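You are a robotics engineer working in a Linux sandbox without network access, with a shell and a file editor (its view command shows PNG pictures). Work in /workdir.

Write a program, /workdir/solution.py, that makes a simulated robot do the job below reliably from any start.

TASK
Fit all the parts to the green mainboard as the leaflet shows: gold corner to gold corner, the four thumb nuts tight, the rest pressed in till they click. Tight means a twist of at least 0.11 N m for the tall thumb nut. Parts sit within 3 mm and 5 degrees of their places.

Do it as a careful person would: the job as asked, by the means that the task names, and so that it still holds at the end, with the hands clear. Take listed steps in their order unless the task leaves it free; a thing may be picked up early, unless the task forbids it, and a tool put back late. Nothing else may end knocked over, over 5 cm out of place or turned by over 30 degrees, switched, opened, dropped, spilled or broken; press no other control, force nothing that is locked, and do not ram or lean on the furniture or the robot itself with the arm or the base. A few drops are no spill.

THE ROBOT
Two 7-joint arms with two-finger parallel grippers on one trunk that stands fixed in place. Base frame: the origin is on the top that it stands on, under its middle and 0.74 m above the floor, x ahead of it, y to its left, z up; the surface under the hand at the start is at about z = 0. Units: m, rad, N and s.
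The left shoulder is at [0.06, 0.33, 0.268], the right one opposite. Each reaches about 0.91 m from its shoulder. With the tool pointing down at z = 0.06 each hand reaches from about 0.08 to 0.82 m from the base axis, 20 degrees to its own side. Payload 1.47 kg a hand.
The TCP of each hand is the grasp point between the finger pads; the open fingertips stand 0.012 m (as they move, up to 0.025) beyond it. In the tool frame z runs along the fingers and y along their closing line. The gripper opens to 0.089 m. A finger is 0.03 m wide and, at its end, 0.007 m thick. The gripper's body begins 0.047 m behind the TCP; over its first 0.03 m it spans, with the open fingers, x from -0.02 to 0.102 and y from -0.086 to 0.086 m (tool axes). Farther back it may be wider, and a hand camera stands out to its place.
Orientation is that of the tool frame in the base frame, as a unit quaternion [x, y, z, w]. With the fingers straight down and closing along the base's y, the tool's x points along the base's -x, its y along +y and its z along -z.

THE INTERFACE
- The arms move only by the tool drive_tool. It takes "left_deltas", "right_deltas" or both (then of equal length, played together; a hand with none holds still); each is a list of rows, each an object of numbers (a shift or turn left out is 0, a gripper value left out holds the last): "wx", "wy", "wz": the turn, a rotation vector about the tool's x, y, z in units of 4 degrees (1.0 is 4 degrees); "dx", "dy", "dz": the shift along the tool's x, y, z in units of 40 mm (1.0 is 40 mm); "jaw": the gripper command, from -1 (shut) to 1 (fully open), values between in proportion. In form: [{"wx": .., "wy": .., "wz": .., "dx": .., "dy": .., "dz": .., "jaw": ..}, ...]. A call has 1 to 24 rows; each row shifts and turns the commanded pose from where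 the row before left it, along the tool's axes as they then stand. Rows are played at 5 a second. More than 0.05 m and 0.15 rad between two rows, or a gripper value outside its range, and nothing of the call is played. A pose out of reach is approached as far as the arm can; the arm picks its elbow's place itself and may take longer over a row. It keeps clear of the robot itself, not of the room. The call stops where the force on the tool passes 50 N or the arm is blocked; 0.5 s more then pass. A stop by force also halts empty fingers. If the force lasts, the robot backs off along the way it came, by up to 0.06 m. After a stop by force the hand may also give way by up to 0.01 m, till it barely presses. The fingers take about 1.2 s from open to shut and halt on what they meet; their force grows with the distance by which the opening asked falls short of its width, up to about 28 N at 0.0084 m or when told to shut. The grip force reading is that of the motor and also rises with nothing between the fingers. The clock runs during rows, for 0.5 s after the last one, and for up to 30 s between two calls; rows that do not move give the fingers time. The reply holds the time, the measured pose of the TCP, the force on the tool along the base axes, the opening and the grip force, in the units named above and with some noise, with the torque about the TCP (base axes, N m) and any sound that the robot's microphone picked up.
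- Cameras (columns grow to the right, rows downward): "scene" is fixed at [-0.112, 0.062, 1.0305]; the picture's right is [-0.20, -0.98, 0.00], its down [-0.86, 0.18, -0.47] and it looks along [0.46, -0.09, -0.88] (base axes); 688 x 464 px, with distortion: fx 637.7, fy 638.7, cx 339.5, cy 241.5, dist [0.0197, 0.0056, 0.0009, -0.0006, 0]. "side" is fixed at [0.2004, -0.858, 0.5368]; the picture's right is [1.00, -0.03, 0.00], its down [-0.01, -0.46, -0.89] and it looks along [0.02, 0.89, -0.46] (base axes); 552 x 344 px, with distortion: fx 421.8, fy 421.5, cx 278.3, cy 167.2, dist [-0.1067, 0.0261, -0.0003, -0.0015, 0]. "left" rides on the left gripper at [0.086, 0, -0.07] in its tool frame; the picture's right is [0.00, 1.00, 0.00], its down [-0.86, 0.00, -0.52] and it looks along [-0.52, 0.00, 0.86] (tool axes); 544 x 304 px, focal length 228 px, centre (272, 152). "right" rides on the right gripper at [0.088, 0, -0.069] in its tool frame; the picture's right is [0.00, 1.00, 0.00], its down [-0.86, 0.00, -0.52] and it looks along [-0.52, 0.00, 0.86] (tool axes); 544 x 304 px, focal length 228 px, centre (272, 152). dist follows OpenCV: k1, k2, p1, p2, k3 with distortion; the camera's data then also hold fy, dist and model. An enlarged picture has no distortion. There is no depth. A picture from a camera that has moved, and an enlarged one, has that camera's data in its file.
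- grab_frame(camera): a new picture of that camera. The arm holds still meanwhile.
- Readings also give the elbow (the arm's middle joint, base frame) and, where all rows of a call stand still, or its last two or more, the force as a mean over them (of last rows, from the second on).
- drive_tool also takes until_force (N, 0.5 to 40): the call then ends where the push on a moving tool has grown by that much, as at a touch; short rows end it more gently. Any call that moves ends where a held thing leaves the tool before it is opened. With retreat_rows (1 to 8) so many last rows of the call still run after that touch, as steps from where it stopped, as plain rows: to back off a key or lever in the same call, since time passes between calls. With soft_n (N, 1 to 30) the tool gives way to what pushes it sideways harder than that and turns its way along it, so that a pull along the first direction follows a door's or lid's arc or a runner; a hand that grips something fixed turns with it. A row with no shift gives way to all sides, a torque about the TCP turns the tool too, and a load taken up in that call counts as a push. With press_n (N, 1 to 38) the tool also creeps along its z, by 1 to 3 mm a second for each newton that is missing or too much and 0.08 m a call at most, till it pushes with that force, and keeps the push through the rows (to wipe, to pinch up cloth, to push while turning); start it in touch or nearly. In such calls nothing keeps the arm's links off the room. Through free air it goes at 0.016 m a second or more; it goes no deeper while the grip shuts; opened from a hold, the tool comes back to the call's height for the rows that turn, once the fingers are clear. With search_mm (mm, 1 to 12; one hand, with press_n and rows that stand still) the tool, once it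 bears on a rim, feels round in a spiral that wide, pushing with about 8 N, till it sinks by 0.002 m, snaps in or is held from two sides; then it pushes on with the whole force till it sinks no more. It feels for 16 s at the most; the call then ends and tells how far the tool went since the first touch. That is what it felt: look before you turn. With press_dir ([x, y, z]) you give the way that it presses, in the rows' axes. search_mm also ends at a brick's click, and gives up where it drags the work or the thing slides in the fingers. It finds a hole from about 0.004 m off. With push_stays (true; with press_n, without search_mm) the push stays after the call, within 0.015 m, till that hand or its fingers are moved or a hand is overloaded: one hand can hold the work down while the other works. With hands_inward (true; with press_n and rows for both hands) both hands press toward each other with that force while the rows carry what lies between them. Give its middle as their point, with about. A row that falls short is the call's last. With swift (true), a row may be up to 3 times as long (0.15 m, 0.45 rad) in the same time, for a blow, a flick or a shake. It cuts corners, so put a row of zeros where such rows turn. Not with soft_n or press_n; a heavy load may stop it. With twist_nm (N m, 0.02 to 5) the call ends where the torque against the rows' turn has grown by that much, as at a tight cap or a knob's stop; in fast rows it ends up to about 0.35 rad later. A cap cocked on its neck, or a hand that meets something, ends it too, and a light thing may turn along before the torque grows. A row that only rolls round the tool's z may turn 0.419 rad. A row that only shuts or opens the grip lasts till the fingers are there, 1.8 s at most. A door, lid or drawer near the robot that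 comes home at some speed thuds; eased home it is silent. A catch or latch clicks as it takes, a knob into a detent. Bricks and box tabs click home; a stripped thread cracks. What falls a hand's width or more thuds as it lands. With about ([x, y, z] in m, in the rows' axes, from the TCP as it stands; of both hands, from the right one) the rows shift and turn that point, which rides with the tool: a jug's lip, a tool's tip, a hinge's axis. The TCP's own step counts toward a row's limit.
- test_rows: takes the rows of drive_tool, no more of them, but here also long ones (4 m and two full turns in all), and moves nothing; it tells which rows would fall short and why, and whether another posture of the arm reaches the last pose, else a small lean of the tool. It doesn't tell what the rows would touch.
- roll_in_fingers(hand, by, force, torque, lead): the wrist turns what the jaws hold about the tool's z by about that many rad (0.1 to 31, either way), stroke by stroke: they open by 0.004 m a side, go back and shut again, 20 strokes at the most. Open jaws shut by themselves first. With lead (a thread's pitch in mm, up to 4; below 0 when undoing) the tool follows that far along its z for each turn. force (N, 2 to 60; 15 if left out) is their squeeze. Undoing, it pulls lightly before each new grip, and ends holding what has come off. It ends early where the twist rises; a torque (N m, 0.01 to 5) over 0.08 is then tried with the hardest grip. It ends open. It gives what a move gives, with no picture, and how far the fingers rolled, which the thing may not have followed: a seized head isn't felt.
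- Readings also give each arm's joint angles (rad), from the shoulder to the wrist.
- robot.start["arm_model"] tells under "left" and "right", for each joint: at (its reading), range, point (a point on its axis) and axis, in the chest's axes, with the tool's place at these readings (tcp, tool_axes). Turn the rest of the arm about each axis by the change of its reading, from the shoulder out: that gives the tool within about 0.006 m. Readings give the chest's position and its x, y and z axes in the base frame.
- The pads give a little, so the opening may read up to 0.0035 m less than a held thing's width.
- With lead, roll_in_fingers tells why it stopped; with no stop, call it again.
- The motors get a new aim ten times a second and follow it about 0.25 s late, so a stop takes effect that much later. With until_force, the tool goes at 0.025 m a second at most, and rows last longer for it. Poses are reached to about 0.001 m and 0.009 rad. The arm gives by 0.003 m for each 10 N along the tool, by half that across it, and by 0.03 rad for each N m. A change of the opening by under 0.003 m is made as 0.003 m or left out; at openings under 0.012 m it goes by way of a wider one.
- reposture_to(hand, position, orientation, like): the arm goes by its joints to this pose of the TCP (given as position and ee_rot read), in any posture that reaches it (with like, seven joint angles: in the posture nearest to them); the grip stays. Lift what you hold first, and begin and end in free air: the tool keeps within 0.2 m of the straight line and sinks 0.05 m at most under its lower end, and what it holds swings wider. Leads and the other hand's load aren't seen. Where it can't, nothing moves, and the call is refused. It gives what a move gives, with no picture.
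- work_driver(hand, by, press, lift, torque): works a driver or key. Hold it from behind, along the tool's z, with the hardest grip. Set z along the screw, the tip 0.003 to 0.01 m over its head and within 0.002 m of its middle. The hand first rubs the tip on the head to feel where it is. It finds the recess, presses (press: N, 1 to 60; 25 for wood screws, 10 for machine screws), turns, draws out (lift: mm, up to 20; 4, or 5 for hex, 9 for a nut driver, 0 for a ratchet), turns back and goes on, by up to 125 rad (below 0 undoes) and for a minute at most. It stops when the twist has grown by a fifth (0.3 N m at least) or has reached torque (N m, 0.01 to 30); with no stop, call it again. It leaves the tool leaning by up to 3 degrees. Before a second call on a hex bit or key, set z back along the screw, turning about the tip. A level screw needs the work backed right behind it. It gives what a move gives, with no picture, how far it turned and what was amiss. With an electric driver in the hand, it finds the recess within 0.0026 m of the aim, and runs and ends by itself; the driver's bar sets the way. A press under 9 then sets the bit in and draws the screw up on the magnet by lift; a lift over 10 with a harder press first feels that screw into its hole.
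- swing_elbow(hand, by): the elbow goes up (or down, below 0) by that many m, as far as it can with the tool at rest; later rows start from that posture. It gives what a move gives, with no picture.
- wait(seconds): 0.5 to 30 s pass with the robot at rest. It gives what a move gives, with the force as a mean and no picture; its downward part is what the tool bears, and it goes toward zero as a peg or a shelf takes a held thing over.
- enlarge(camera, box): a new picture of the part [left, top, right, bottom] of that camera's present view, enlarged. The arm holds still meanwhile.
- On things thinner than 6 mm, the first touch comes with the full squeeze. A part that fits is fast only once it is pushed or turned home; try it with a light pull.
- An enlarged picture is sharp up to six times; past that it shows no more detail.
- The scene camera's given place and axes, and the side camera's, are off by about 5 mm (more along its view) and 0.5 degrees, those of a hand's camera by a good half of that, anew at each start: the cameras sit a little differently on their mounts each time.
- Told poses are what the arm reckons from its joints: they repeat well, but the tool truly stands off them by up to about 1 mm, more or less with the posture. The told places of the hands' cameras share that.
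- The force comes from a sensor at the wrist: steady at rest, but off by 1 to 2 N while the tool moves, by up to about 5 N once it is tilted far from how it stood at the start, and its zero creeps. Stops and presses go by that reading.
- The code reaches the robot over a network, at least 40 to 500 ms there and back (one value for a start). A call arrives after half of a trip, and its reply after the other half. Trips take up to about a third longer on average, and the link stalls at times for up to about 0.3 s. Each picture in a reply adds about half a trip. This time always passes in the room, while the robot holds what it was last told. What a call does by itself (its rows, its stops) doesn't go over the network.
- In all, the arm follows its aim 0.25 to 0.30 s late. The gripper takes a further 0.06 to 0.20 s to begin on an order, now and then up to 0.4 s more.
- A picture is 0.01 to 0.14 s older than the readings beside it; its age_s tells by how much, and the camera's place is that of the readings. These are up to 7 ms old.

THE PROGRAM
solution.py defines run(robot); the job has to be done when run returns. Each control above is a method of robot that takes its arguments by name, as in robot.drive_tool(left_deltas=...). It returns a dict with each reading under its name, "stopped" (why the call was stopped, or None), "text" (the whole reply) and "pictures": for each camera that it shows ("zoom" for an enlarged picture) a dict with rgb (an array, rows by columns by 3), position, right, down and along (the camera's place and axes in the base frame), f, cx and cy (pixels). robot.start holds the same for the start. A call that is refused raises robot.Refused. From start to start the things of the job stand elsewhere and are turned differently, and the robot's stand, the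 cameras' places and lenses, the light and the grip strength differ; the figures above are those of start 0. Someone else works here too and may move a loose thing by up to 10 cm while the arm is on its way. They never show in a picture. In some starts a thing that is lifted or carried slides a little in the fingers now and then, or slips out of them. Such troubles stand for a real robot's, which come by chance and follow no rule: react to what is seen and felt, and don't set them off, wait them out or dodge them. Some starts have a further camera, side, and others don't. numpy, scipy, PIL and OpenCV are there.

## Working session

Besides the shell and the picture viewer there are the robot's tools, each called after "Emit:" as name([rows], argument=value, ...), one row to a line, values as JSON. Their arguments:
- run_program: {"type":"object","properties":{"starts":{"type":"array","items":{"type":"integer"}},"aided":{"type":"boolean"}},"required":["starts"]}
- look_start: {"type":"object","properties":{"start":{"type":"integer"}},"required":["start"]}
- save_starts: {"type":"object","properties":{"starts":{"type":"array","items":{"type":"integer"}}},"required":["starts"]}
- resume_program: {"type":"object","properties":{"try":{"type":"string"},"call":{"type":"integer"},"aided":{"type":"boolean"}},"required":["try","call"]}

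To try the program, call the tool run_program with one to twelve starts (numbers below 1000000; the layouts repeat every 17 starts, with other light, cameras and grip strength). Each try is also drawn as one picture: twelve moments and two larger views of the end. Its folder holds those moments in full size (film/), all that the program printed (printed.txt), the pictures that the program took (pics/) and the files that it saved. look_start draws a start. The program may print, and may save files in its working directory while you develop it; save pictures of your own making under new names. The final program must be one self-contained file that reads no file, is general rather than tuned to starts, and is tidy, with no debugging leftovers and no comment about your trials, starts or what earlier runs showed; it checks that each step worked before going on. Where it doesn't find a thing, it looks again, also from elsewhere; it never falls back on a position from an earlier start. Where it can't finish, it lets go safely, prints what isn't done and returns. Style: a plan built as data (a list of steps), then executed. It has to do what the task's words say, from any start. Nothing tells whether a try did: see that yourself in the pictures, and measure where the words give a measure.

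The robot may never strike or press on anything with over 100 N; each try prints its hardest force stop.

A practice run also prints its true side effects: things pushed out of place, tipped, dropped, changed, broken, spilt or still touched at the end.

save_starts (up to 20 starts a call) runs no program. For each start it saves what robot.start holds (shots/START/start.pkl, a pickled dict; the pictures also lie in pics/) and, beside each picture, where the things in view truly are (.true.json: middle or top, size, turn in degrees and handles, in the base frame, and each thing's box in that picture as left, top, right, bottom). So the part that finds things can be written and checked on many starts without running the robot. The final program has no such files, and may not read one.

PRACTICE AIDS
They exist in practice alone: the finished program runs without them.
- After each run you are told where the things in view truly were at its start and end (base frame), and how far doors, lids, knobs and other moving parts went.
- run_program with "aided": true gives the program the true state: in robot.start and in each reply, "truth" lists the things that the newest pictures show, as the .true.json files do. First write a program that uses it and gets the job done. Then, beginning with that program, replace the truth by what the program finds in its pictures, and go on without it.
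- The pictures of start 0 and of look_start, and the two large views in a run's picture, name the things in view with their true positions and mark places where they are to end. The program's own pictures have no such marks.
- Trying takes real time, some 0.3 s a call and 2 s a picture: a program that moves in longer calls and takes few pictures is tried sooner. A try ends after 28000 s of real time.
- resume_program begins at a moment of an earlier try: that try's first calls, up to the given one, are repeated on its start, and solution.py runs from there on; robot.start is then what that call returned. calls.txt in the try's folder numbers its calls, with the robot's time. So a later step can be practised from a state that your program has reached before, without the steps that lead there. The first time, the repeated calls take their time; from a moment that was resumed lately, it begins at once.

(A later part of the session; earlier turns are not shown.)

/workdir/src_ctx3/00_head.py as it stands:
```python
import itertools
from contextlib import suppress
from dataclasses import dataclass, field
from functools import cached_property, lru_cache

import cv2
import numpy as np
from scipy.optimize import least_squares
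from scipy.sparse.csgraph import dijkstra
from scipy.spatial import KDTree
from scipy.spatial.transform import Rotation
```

```bash
cd /workdir && ls && wc -l src/*
```

```text
audit.py
ba.py
build.py
cal.pkl
cal14.pkl
d_beep.py
d_board.py
d_cu.py
d_fix.py
d_key.py
d_parts.py
dev
dims.py
ed.py
fake.py
geo.py
go.sh
lg.sh
lib.py
log.txt
mont.py
mounts.pkl
pics
runs
shots
show.py
solution.py
src
src_bak_019
src_bak_021
src_bak_023
src_ctx3
start0
t_all.py
t_balls.py
t_beep.py
t_board.py
t_cal.py
t_cand.py
t_col.py
t_dry.py
t_dry2.py
t_env.py
t_ep.py
t_events.py
t_false.py
t_fk.py
t_g.py
t_grip.py
t_lab.py
t_leaf.py
t_m.py
t_merit.py
t_ov.py
t_pin.py
t_plan.py
t_push.py
t_route.py
t_scan.py
t_scan2.py
t_scanv.py
t_sink.py
t_tr.py
t_v.py
truth.py
v
views.py
    15 src/00_head.py
   338 src/10_geometry.py
   129 src/20_arm.py
   307 src/30_vision.py
   246 src/40_models.py
   406 src/50_hands.py
    70 src/60_looking.py
   103 src/62_survey.py
   245 src/64_finding.py
   319 src/70_grasps.py
   236 src/80_handling.py
   216 src/85_fitting.py
    80 src/90_run.py
  2710 total
```

```bash
cd /workdir && cat src/00_head.py src/10_geometry.py src/30_vision.py
```

```text
import heapq
import itertools
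import re
from contextlib import suppress
from copy import copy
from dataclasses import dataclass, replace
from functools import cached_property, lru_cache, partial
from types import SimpleNamespace

import cv2
import numpy as np
from scipy.optimize import least_squares
from scipy.sparse.csgraph import dijkstra
from scipy.spatial import KDTree
from scipy.spatial.transform import Rotation
# ---------------------------------------------------------------------------
# Geometry. Lengths are in mm throughout; poses are 4 x 4 matrices.
# ---------------------------------------------------------------------------

X, Y, Z = np.eye(3)


def pose(R=None, p=(0, 0, 0)):
    T = np.eye(4)
    if R is not None:
        T[:3, :3] = R
    T[:3, 3] = p
    return T


def shift(x=0.0, y=0.0, z=0.0):
    return pose(None, (x, y, z))


def rotation(axis, degrees):
    return Rotation.from_rotvec(np.radians(degrees) * np.asarray(axis, float)).as_matrix()


def turn(axis, degrees):
    return pose(rotation(axis, degrees))


def inverse(T):
    return pose(T[:3, :3].T, -T[:3, :3].T @ T[:3, 3])


def apply(T, points):
    return np.asarray(points, float) @ T[:3, :3].T + T[:3, 3]


def step_pose(v):
    """The pose of a shift v[:3] and a rotation vector v[3:]."""
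    return pose(Rotation.from_rotvec(v[3:6]).as_matrix(), v[:3])


def rotvec(R):
    return Rotation.from_matrix(R).as_rotvec()


def angle_between(A, B):
    return np.degrees(np.linalg.norm(rotvec(A[:3, :3].T @ B[:3, :3])))


def distance(A, B):
    return np.linalg.norm(A[:3, 3] - B[:3, 3])


def dot(a, b):
    return np.einsum("...i,...i", a, b)


def length(v):
    return np.sqrt(dot(v, v))


def unit(v):
    v = np.asarray(v, float)
    return v / (length(v)[..., None] + 1e-12)


def lattice(*ticks):
    return np.stack(np.meshgrid(*ticks), -1).reshape(-1, len(ticks))


def bounds_of(points, margin):
    columns = np.ascontiguousarray(points.reshape(-1, 3).T)
    return columns.min(1) - margin, columns.max(1) + margin


def shuffled(values):
    return np.random.default_rng(0).permutation(values)


def box(x0, x1, y0, y1, z0, z1, colour=""):
    return (x0, x1, y0, y1, z0, z1, colour, False)


def block(x, y, wide, deep, z0, z1, colour=""):
    return box(x - wide / 2, x + wide / 2, y - deep / 2, y + deep / 2, z0, z1, colour)


def rod(x, y, diameter, z0, z1, colour=""):
    return block(x, y, diameter, diameter, z0, z1, colour)[:-1] + (True,)


def frame(x, y, wide, deep, wall, z0, z1, colour):
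    """Four walls round an opening."""
    a, b = (wide - wall) / 2, (deep - wall) / 2
    return ([block(x + s * a, y, wall, deep, z0, z1, colour) for s in (-1, 1)]
            + [block(x, y + s * b, wide, wall, z0, z1, colour) for s in (-1, 1)])


class Shape:
    """A union of boxes and upright rods, with sample points along its edges.

    A finned shape is a box with a plain underside, in which the fins count less than its outline.
    """

    def __init__(self, solids, step=2.0, finned=False):
        self.solids = list(solids)
        bounds = np.array([s[:6] for s in solids], float).reshape(-1, 3, 2)
        self.mid = bounds.mean(2)
        self.half = (bounds[:, :, 1] - bounds[:, :, 0]) / 2
        self.colour = np.array([s[6] for s in solids])
        self.round = np.array([s[7] for s in solids])
        self.low, self.high = bounds[:, :, 0].min(0), bounds[:, :, 1].max(0)
        self.centre, self.extent = (self.low + self.high) / 2, self.high - self.low
        self.radius = length(self.extent) / 2
        self.step, self.finned = step, finned

    def distances(self, points, which=slice(None)):
        """Signed distance of each point from each solid."""
        x, y, z = (np.abs(points[..., i, None] - self.mid[which, i]) for i in range(3))
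        is_round = self.round[which]
        if is_round.any():
            x, y = np.where(is_round, np.sqrt(x * x + y * y), x), np.where(is_round, -1e3, y)
        x, y, z = (d - half for d, half in zip((x, y, z), self.half[which].T))
        outside = np.sqrt(sum(np.maximum(d, 0) ** 2 for d in (x, y, z)))
        return outside + np.minimum(np.maximum(np.maximum(x, y), z), 0)

    def distance(self, points):
        return self.distances(points).min(-1)

    def hides(self, points, eye):
        """Whether the shape stands between each point and the eye."""
        if not len(points):
            return np.zeros(0, bool)
        middle = points.mean(0)
        sight, towards = eye - middle, self.mid - middle
        aside = towards - np.clip(towards @ sight / (sight @ sight), 0, 1)[:, None] * sight
        k = length(aside) < length(self.half) + length(points - middle).max()
        if not k.any():
            return np.zeros(len(points), bool)
        half, is_round = self.half[k], self.round[k]
        o = points[:, None] - self.mid[k]
        d = (eye - points + 1e-9)[:, None]
        enter, leave = np.zeros(o.shape[:2]), np.ones(o.shape[:2])
        for i in range(3):
            a, b = (-half[:, i] - o[..., i]) / d[..., i], (half[:, i] - o[..., i]) / d[..., i]
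            enter, leave = np.maximum(enter, np.minimum(a, b)), np.minimum(leave, np.maximum(a, b))
        if is_round.any():
            o, d = o[:, is_round, :2], d[..., :2]
            dd, od = dot(d, d), dot(o, d)
            root = np.sqrt(np.maximum(od ** 2 - dd * (dot(o, o) - half[is_round, 0] ** 2), 0))
            enter[:, is_round] = np.maximum(enter[:, is_round], (-od - root) / dd)
            leave[:, is_round] = np.minimum(leave[:, is_round], (-od + root) / dd)
        return (leave > enter).any(1)

    def _along(self, extent):
        n = max(1, int(round(extent / self.step)))
        return (np.arange(n) + 0.5) / n * 2 - 1

    @cached_property
    def edges(self):
        """Points on the edges in random order, with both face normals and a way out.

        Where like edges crowd together, as on fins, they are sampled more thinly.
        """
        rows = []
        for k, half in enumerate(self.half):
            if self.round[k]:
                a = np.pi * self._along(max(2 * np.pi * half[0], 10 * self.step))
                rows += [(k, r + s * Z, r, s * Z) for s in (-1, 1)
                         for r in np.outer(np.cos(a), X) + np.outer(np.sin(a), Y)]
                continue
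            for i, (t, m, n) in enumerate(((X, Y, Z), (Y, Z, X), (Z, X, Y))):
                if 2 * half[i] > 0.45 * self.step:
                    rows += [(k, u * t + a * m + b * n, a * m, b * n) for a in (-1, 1)
                             for b in (-1, 1) for u in self._along(2 * half[i])]
        k, u, m, n = (np.array(column) for column in zip(*rows))
        points = self.mid[k] + self.half[k] * u
        alike = self.colour[k][:, None] == self.colour
        beside = [self.distances(points + 0.12 * s * (m - n)) < 0 for s in (1, -1)]
        buried = self.distance(points + 0.12 * (m + n)) < 0
        filled = [b.any(1) for b in beside]
        seam = ((beside[0] | beside[1]) & alike).any(1) & (filled[0] ^ filled[1]) & ~buried
        keep = np.flatnonzero(~seam & ~(buried & filled[0] & filled[1]))
        lines = np.c_[points, 99 * np.abs(np.cross(m, n)), 99 * (m + n)][keep]
        crowd = KDTree(lines).query_ball_point(lines, 9, return_length=True) * self.step / 18
        if self.finned:
            on_sides = np.abs(points[keep] - self.centre) > self.extent / 2 - 0.05
            crowd = np.where(on_sides.sum(1) > 1, 1, 2 * crowd)
        keep = shuffled(keep[shuffled(len(keep)) * crowd < 1.3 * len(keep)])
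        out = np.where(buried[:, None], np.where(filled[0][:, None], n - m, m - n), m + n)
        return points[keep], np.cross(m, n)[keep], out[keep], m[keep], n[keep]

    def outline(self, eye, most):
        """About that many edge points seen from eye, with their directions and weights."""
        points, tangent, out, m, n = (column[:2 * most] for column in self.edges)
        sight = unit(eye - points)
        facing = np.minimum(dot(m, sight), dot(n, sight))
        columns = [(points, tangent, out, np.where(facing < 0, 1.0, np.minimum(3 * facing, 0.6)))]
        for j in np.flatnonzero(self.round & (self.half[:, 2] > 0.3)):
            v = (eye - self.mid[j])[:2]
            spread = np.arccos(min(1.0, self.half[j, 0] / (np.hypot(*v) + 1e-9)))
            heights = self._along(2 * self.half[j, 2] * len(points) / len(self.edges[0]))
            a = np.repeat(np.arctan2(v[1], v[0]) + np.array([-spread, spread]), len(heights))
            r = np.stack([np.cos(a), np.sin(a), 0 * a], 1)
            up = np.outer(np.r_[heights, heights], Z)
            columns.append((self.mid[j] + self.half[j] * (r + up), 0 * r + Z, r, np.ones(len(r))))
        points, tangent, out, weight = (np.concatenate(column) for column in zip(*columns))
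        seen = ~self.hides(points + 0.06 * out, eye)
        return points[seen], tangent[seen], weight[seen]

    def bulk(self, eye):
        """How large the shape looks from eye, as a weight of about 1."""
        faces = np.prod(self.extent) / self.extent
        return (faces @ np.abs(unit(eye - self.centre)) / np.linalg.norm(faces)) ** 0.3

    def patches(self, eye, most):
        """Up to that many surface points seen from eye, with their colours and weights."""
        points, colours, normals = (column[:4 * most] for column in self.skin)
        facing = dot(normals, unit(eye - points))
        seen = np.flatnonzero(facing > 0.15)
        seen = seen[~self.hides(points[seen] + 0.05 * normals[seen], eye)][:most]
        return points[seen], colours[seen], facing[seen]

    @cached_property
    def skin(self):
        """Points on the surface with their colours and normals, the rare colours early."""
        rows = []
        for k, (mid, half) in enumerate(zip(self.mid, self.half)):
            ticks = [h * self._along(2 * h) for h in half]
            for i, axis in enumerate((X, Y, Z)):
                for s in (-1, 1):
                    face = ticks[:i] + [[s * half[i]]] + ticks[i + 1:]
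                    p = lattice(*face)
                    normal = np.tile(s * axis, (len(p), 1))
                    if self.round[k]:
                        p[:, :2] = unit(p[:, :2]) * np.abs(p[:, :2]).max(1, keepdims=True)
                        normal = normal if i == 2 else unit(p * [1, 1, 0])
                    rows.append((mid + p, np.full(len(p), k), normal))
        points, k, normals = (np.concatenate(column) for column in zip(*rows))
        colours = self.colour[k]
        outer = np.flatnonzero((self.nearness(points + 0.03 * normals, 1) > 0) & (colours != ""))
        _, group, counts = np.unique(colours[outer], return_inverse=True, return_counts=True)
        outer = outer[np.argsort(shuffled(len(outer)) * np.sqrt(counts[group]))]
        return points[outer], colours[outer], normals[outer]

    @cached_property
    def wire(self):
        """Points along the edges of all solids, corners included."""
        points = []
        for mid, half, is_round in zip(self.mid, self.half, self.round):
            step = max(3.0, min(half.min() / 2, half.max() / 8, 15))
            ticks = [np.linspace(-h, h, 1 + int(np.ceil(2 * h / step))) for h in half]
            if is_round:
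                a = np.linspace(0, 2 * np.pi, 12, endpoint=False)
                points += [mid + np.stack([half[0] * np.cos(a), half[0] * np.sin(a), 0 * a + z], 1)
                           for z in ticks[2]]
                continue
            for i in range(3):
                lines = [t if j == i else t[[0, -1]] for j, t in enumerate(ticks)]
                points.append(mid + lattice(*lines))
        return np.unique(np.concatenate(points).round(2), axis=0)

    @cached_property
    def balls(self):
        """Rows of centre and radius: spheres that cover the shape."""
        rows = []
        for mid, half in zip(self.mid, self.half):
            n = np.ceil(half / max(17, half.min()) - 1e-6).astype(int)
            cells = lattice(*[((np.arange(k) + 0.5) / k * 2 - 1) * h for k, h in zip(n, half)])
            rows += [(*(mid + c), 0.9 * np.linalg.norm(half / n)) for c in cells]
        return np.array(rows)

    def nearness(self, points, enough):
        """Each point's distance from the shape, told only up to enough."""
        result = np.array(np.broadcast_to(enough, points.shape[:-1]), float)
        x, y, z = (np.abs(points[..., i] - self.centre[i]) - self.extent[i] / 2 for i in range(3))
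        near = (x < result) & (y < result) & (z < result)
        if near.any():
            p, best = points[near], result[near]
            low, high = bounds_of(p, best.max())
            which = np.flatnonzero(((self.mid + self.half > low)
                                    & (self.mid - self.half < high)).all(1))
            for chunk in np.array_split(which, 1 + len(which) * len(p) // 100000):
                if len(chunk):
                    best = np.minimum(best, self.distances(p, chunk).min(-1))
            result[near] = best
        return result


def gap(shape, T, things, enough=3.0):
    """The distance of the shape at T from the nearest of the posed shapes, up to enough."""
    for other, P in things:
        M = inverse(P) @ T
        if (length(apply(M, shape.centre) - other.centre) < shape.radius + other.radius + enough
                and other.distance(apply(M, shape.balls[:, :3])).min() < shape.balls[:, 3].max() + 5 + enough):
            enough = min(other.nearness(apply(M, shape.wire), enough).min(),
                         shape.nearness(apply(inverse(M), other.wire), enough).min())
    return enough


def nearness(points, things, enough):
    """Each point's distance from the nearest of the posed shapes, up to enough."""
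    result = np.array(np.broadcast_to(enough, points.shape[:-1]), float)
    low, high = bounds_of(points, np.max(enough))
    for shape, T in things:
        centre = apply(T, shape.centre)
        if length(centre - np.clip(centre, low, high)) < shape.radius:
            result = shape.nearness(apply(inverse(T), points), result)
    return result


def best_first(options):
    """Pursue the options, always the cheapest so far.

    An option yields ever higher bounds on its cost, and at last a result that has a cost.
    So does this.
    """
    heap = [(0.0, n, option) for n, option in enumerate(options)]
    while heap:
        cost, n, option = heapq.heappop(heap)
        if hasattr(option, "cost"):
            yield option
            return
        yield cost
        outcome = next(option, np.inf)
        if hasattr(outcome, "cost"):
            heapq.heappush(heap, (outcome.cost, n, outcome))
        elif outcome < np.inf:
            heapq.heappush(heap, (max(cost, outcome), n, option))


def choose(options, limit=16.0):
    """The cheapest result that the options lead to, or None."""
    for outcome in best_first(options):
        if hasattr(outcome, "cost"):
            return outcome
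        if outcome > limit:
            break
    return None
# ---------------------------------------------------------------------------
< truncated lines 355-360 >
...(357, 16, 0.42, 1.1, 0.06, 1.1), "orange": (24, 9, 0.45, 1.1, 0.20, 1.1),
    "copper": (21, 16, 0.22, 1.1, 0.08, 1.1), "gold": (40, 14, 0.26, 1.1, 0.13, 1.1),
    "yellow": (49, 9, 0.42, 1.1, 0.20, 1.1), "green": (135, 35, 0.20, 1.1, 0.06, 1.1),
    "blue": (218, 16, 0.46, 1.1, 0.06, 1.1), "purple": (263, 20, 0.31, 1.1, 0.12, 1.1),
    "white": (0, 360, -0.1, 0.22, 0.34, 1.1), "metal": (0, 360, -0.1, 0.24, 0.16, 1.1),
    "black": (0, 360, -0.1, 1.1, -0.1, 0.29)}
SQUARE = np.ones((3, 3), np.uint8)


def likeness(hsv, colour):
    """How well each pixel agrees with the named colour, from 0 to 1."""
    hue, tolerance, dull, vivid, dark, bright = COLOURS[colour]
    h, s, v = np.moveaxis(hsv, -1, 0)
    margins = ((tolerance - np.abs((h - hue + 180) % 360 - 180)) / 8, (s - dull) / 0.12,
               (vivid - s) / 0.12, (v - dark) / 0.1, (bright - v) / 0.1)
    return np.clip(0.5 + np.minimum.reduce(margins), 0, 1)


def slopes(rgb, blur):
    """The colour gradients of a picture, scaled so that its grain stays under about 1."""
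    tone = cv2.GaussianBlur((rgb.astype(np.float32) / 255) ** 0.75, (0, 0), blur)
    gx, gy = cv2.Sobel(tone, -1, 1, 0), cv2.Sobel(tone, -1, 0, 1)
    size = np.sqrt(dot(gx[::3, ::3], gx[::3, ::3]) + dot(gy[::3, ::3], gy[::3, ::3]))
    grain = 2.2 * np.percentile(np.r_[size[size > 0], 0], 30) + 0.012
    return gx / grain, gy / grain


def sample(image, pixels):
    pixels = pixels.astype(np.float32)
    return cv2.remap(image, pixels[..., 0], pixels[..., 1], cv2.INTER_LINEAR)


def hidden(points, eye, things):
    """Whether any of the posed shapes stands between each point and the eye."""
    result, middle = np.zeros(len(points), bool), points.mean(0)
    if things:
        sight = eye - middle
        towards = np.array([T[:3, :3] @ shape.centre + T[:3, 3] for shape, T in things]) - middle
        aside = towards - np.clip(towards @ sight / (sight @ sight), 0, 1)[:, None] * sight
        for (shape, T), room in zip(things, length(aside) - length(points - middle).max()):
            if room < shape.radius:
                result |= shape.hides((points - T[:3, 3]) @ T[:3, :3], (eye - T[:3, 3]) @ T[:3, :3])
    return result


class View:
    """A picture without distortion; T is its camera's pose (x right, y down, z ahead)."""

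    def __init__(self, rgb, T, f, cx, cy):
        self.rgb, self.T, self.f, self.c = np.ascontiguousarray(rgb), T, f, np.array([cx, cy])
        self.size = np.array(rgb.shape[1::-1])
        self.screens, self.admits = [], None

    @property
    def eye(self):
        return self.T[:3, 3]

    @cached_property
    def slopes(self):
        return slopes(self.rgb, 1.1)

    @cached_property
    def hsv(self):
        return cv2.cvtColor(cv2.GaussianBlur(self.rgb.astype(np.float32) / 255, (0, 0), 1.0),
                            cv2.COLOR_RGB2HSV)

    def project(self, points):
        q = (points - self.eye) @ self.T[:3, :3]
        return self.c + self.f * q[..., :2] / np.maximum(q[..., 2:], 1.0)

    def cast(self, points, z):
        """Where the lines of sight through the points meet the level z."""
        rays = points - self.eye
        return self.eye + rays * ((z - self.eye[2]) / rays[..., 2:])

    def scale(self, point):
        """Pixels for each mm at that point."""
        return self.f / max((point - self.eye) @ self.T[:3, 2], 1.0)

    def shows(self, points, others=()):
        """Whether each point is in the picture, and not behind a gripper or one of the others."""
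        uv = self.project(points)
        seen = ((uv > 3) & (uv < self.size - 4)).all(-1)
        if self.admits:
            seen &= self.admits(points)
        if seen.any():
            lifted = (points + 1.5 * unit(self.eye - points))[seen]
            seen[seen] = ~hidden(lifted, self.eye, (*self.screens, *others))
        return seen

    def looks(self, points, colour):
        """How well the picture agrees with the colour at each point."""
        columns, rows = np.clip(self.project(points), 0, self.size - 1).round().astype(int).T
        return likeness(self.hsv[rows, columns], colour)

    def edge_strength(self, pixels, normals):
        """How strong an edge with these normals is at these pixels (n by m by 2)."""
        gx, gy = (sample(g, pixels) for g in self.slopes)
        nx, ny = normals.astype(np.float32).T[:, :, None, None]
        across, along = gx * nx + gy * ny, gy * nx - gx * ny
        return length(across) - 1.2 * length(along)


class Tracing:
    """The edges of a shape that a picture should show, and where it does show edges."""

    def __init__(self, view, shape, T, others, most):
        local, tangent, weight = shape.outline(apply(inverse(T), view.eye), most)
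        points = apply(T, local)
        self.view, self.scale = view, view.scale(apply(T, shape.centre))
        along = view.project(apply(T, local + tangent)) - view.project(points)
        weight = weight * np.minimum(length(along) / self.scale, 1)
        keep = view.shows(points, others) & (weight > 0.1)
        self.local, self.tangent, self.weight = local[keep], tangent[keep], weight[keep]
        self.whole = weight.sum() + 1e-9

    def match(self, T, reach):
        """For each point the best edge within reach: its offset, quality and plane of sight."""
        view, sigma = self.view, max(reach * self.scale, 1.5)
        if not len(self.local):
            return np.zeros(0), np.zeros(0), np.zeros((0, 3))
        uv = view.project(apply(T, self.local))
        along = unit(view.project(apply(T, self.local + self.tangent)) - uv)
        normal = along[:, ::-1] * [-1, 1]
        stride = max(1.0, sigma / 6)
        n = int(np.ceil(2.2 * sigma / stride))
        steps = np.arange(-n, n + 1) * stride
        line = uv[:, None] + steps[:, None] * normal[:, None]
        g = sum(view.edge_strength(line + s * along[:, None], normal) for s in (-1.5, 1.5)) / 2
        inner = g[:, 1:-1]
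        peak = (inner >= g[:, :-2]) & (inner > g[:, 2:]) & (inner > 0.7)
        worth = peak * np.sqrt(np.clip(inner, 0, 30)) * np.exp(-0.5 * (steps[1:-1] / sigma) ** 2)
        rows, best = np.arange(len(g)), worth.argmax(1) + 1
        a, b, c = g[rows, best - 1], g[rows, best], g[rows, best + 1]
        between = np.clip(0.5 * (a - c) / np.minimum(a - 2 * b + c, -1e-6), -0.5, 0.5)
        offset = steps[best] + stride * between
        quality = peak[rows, best - 1] * np.clip((b - 0.4) / 2.0, 0, 1)
        planes = unit(np.c_[view.f * normal, dot(view.c - uv, normal) - offset])
        return offset, quality, planes @ view.T[:3, :3].T

    def agreement(self, T):
        """The weighted number of points that lie on an edge."""
        offset, quality, _ = self.match(T, 0.5)
        near = np.exp(-0.5 * (offset / max(0.5 * self.scale, 1.1)) ** 2)
        return (self.weight * quality * near).sum()


def fit(shape, T, views, spread, reaches=(2.0, 1.2, 0.7, 0.4), others=(), pivot=None, most=260):
    """Move the shape from T till its edges lie on those of the pictures.

    Spread is how far it is likely to be off, in mm and degrees, along the pivot's axes.
    """
    pivot = pose(None, apply(T, shape.centre)) if pivot is None else pivot
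    from_pivot, axes = inverse(pivot) @ T, pivot[:3, :3]
    stiffness = 1 / (np.asarray(spread) * np.repeat([1, np.pi / 180], 3)) ** 2
    v, traced = np.zeros(6), np.full(6, np.inf)
    for reach in reaches:
        if np.abs((v - traced) * np.repeat([1, 50], 3)).max() > 3:
            tracings, traced = [Tracing(view, shape, T, others, most) for view in views], v
        matches = [tracing.match(T, reach) for tracing in tracings]
        for _ in range(2):
            H, g = np.diag(stiffness), stiffness * v
            for t, (_, quality, planes) in zip(tracings, matches):
                points = apply(T, t.local)
                miss = dot(points - t.view.eye, planes)
                J = np.c_[planes @ axes, np.cross(points - apply(pivot, v[:3]), planes) @ axes]
                noise = max(0.2, 0.5 / t.scale)
                w = 40 * t.weight * quality / t.whole / noise ** 2 / (1 + (2 * miss / reach) ** 2)
                H, g = H + (J.T * w) @ J, g + (J.T * w) @ miss
            v = v - np.linalg.solve(H, g)
            T = pivot @ step_pose(v) @ from_pivot
    return T


def roughness(shape, T, view, others):
    """The share of a finned shape's plain underside on which the picture shows edges."""
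    if not shape.finned or unit(apply(inverse(T), view.eye))[2] > -0.3:
        return 0.0
    points = apply(T, lattice(np.linspace(-0.4, 0.4, 17), (-0.2, 0, 0.2), [0]) * shape.extent)
    gx, gy = (sample(g, view.project(points)[None])[0] for g in view.slopes)
    return (np.clip(np.hypot(length(gx), length(gy)) - 1.5, 0, 1) * view.shows(points, others)).mean()


def judge(shape, T, views, others=()):
    """How well the pictures bear out the shape at T: by edges, by colours, and the share seen."""
    edges, colours, seen = np.zeros(2), np.zeros(2), 0.0
    for view in views:
        tracing = Tracing(view, shape, T, others, 300)
        edges += tracing.agreement(T), tracing.weight.sum() * (1 + roughness(shape, T, view, others))
        seen += tracing.weight.sum() / tracing.whole / len(views)
        points, names, weight = shape.patches(apply(inverse(T), view.eye), 150)
        points = apply(T, points)
        weight = weight * view.shows(points, others)
        for name in set(names):
            k = names == name
            colours += weight[k] @ view.looks(points[k], name), weight[k].sum()
    return edges[0] / (edges[1] + 1), colours[0] / (colours[1] + 0.5), seen


def merit(shape, T, views, others=()):
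    """The judgement as one number: 0 for nothing there, 1 for a perfect match.

    A pose that would explain only a small patch of the pictures counts for less.
    """
    edges, colours, seen = judge(shape, T, views, others)
    bulk = np.mean([shape.bulk(apply(inverse(T), view.eye)) for view in views])
    return edges * np.sqrt(colours) * min(1.0, seen / 0.6) * bulk


class Chart:
    """A picture redrawn on a level square, for trying a shape at all its cells at once.

    Its excerpt is the picture without those parts of it that the chart leaves out.
    """

    def __init__(self, view, centre, half, pitch):
        self.view, self.centre, self.pitch = view, np.asarray(centre, float), pitch
        self.middle = int(half / pitch)
        x, y = np.meshgrid(*[np.arange(-self.middle, self.middle + 1) * pitch] * 2)
        self.grid = self.centre + np.stack([x, y, 0 * x], -1)
        blur = 0.4 * pitch * view.scale(self.centre) + 0.1
        self.rgb = sample(cv2.GaussianBlur(view.rgb, (0, 0), blur), view.project(self.grid))
        self.hsv = cv2.cvtColor(self.rgb.astype(np.float32) / 255, cv2.COLOR_RGB2HSV)
        gx, gy = slopes(self.rgb, 0.6)
        xx, xy, yy = dot(gx, gx), dot(gx, gy), dot(gy, gy)
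        size = np.sqrt(xx + yy)
        self.angle = np.arctan2(2 * xy, xx - yy) / 2
        self.strength = np.clip((size - 1) / 4, 0, 1) * (size > 0.8 * cv2.dilate(size, SQUARE))
        self.ground = view.cast(self.grid[::2, ::2], 0)
        self.shown, self.covered = view.shows(self.ground), []
        self.excerpt = copy(view)
        self.excerpt.admits = self.admits
        self.cover([])

    def cover(self, things):
        """Leave out where these things are seen, with a margin."""
        new = [(shape, T) for shape, T in things if not any(shape is s and T is P for s, P in self.covered)]
        if new or not things:
            self.covered += new
            self.shown &= ~hidden(self.ground.reshape(-1, 3), self.view.eye, new).reshape(self.shown.shape)
            self.open = cv2.erode(cv2.resize(self.shown.astype(np.uint8), self.angle.shape), SQUARE,
                                  iterations=round(2.4 / self.pitch))
            self.layers = {}
        return self

    def cells(self, points):
        flat = self.view.cast(points, self.centre[2]) - self.centre
        return np.round(np.clip(flat[:, :2] / self.pitch, -9999, 9999)).astype(np.int32)

    def admits(self, points):
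        columns, rows = np.clip(self.cells(points) + self.middle, 0, 2 * self.middle).T
        return self.open[rows, columns] > 0

    def layer(self, key):
        """The evidence at each cell for a colour, or for an edge in one of eight directions."""
        if key not in self.layers:
            if key in COLOURS:
                layer = np.where(self.open, likeness(self.hsv, key), 0.2) - 0.5
            else:
                along = np.maximum(np.cos(2 * self.angle - key * np.pi / 4), 0) ** 2
                along = (along * self.strength * self.open).astype(np.float32)
                wide = cv2.dilate(along, SQUARE)
                layer = 0.3 * along + 0.7 * wide - 0.5 * cv2.blur(wide, (11, 11))
            self.layers[key] = layer.astype(np.float32)
        return self.layers[key]

    def total(self, cells, keys, weights):
        """For each cell, the weighted sum of the keyed layers at these offsets from it."""
        n = len(self.open)
        result = np.zeros((n, n), np.float32)
        weights = weights / (weights.sum() + 1e-9)
        for (x, y), key, w in zip(cells.tolist(), keys.tolist(), weights.tolist()):
            if max(abs(x), abs(y)) < n:
                to = result[max(-y, 0):n - max(y, 0), max(-x, 0):n - max(x, 0)]
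                layer = self.layer(key)[max(y, 0):n + min(y, 0), max(x, 0):n + min(x, 0)]
                cv2.scaleAdd(layer, w, to, to)
        return result

    def places(self, shape, T, count=1, detail=70):
        """Slide the shape over the level from T; the scores and poses of its best places."""
        eye, level = apply(inverse(T), self.view.eye), self.centre[2]
        local, tangent, weight = shape.outline(eye, detail)
        a, b = (self.view.cast(apply(T, p), level) for p in (local, local + tangent))
        across = np.round(np.arctan2((b - a)[:, 0], (a - b)[:, 1]) * 8 / np.pi).astype(int) % 8
        weight = weight * np.minimum(length(b - a), 1)
        score = self.total(self.cells(a), across, weight)
        points, names, weight = shape.patches(eye, detail // 2)
        score += 0.5 * self.total(self.cells(apply(T, points)), names, weight)
        score *= shape.bulk(eye)
        depth = (apply(T, shape.centre) - self.view.eye)[2] / (level - self.view.eye[2])
        found = []
        for _ in range(count):
            _, best, _, cell = cv2.minMaxLoc(score)
            found.append((best, shift(*(np.array(cell) - self.middle) * self.pitch * depth) @ T))
            cv2.circle(score, cell, int(0.3 * shape.radius / self.pitch), -1, -1)
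        return found

    def search(self, shape, poses, count=1, detail=70):
        """The best places for all of the poses, the best first."""
        return sorted((place for T in poses for place in self.places(shape, T, count, detail)),
                      key=lambda place: -place[0])
```

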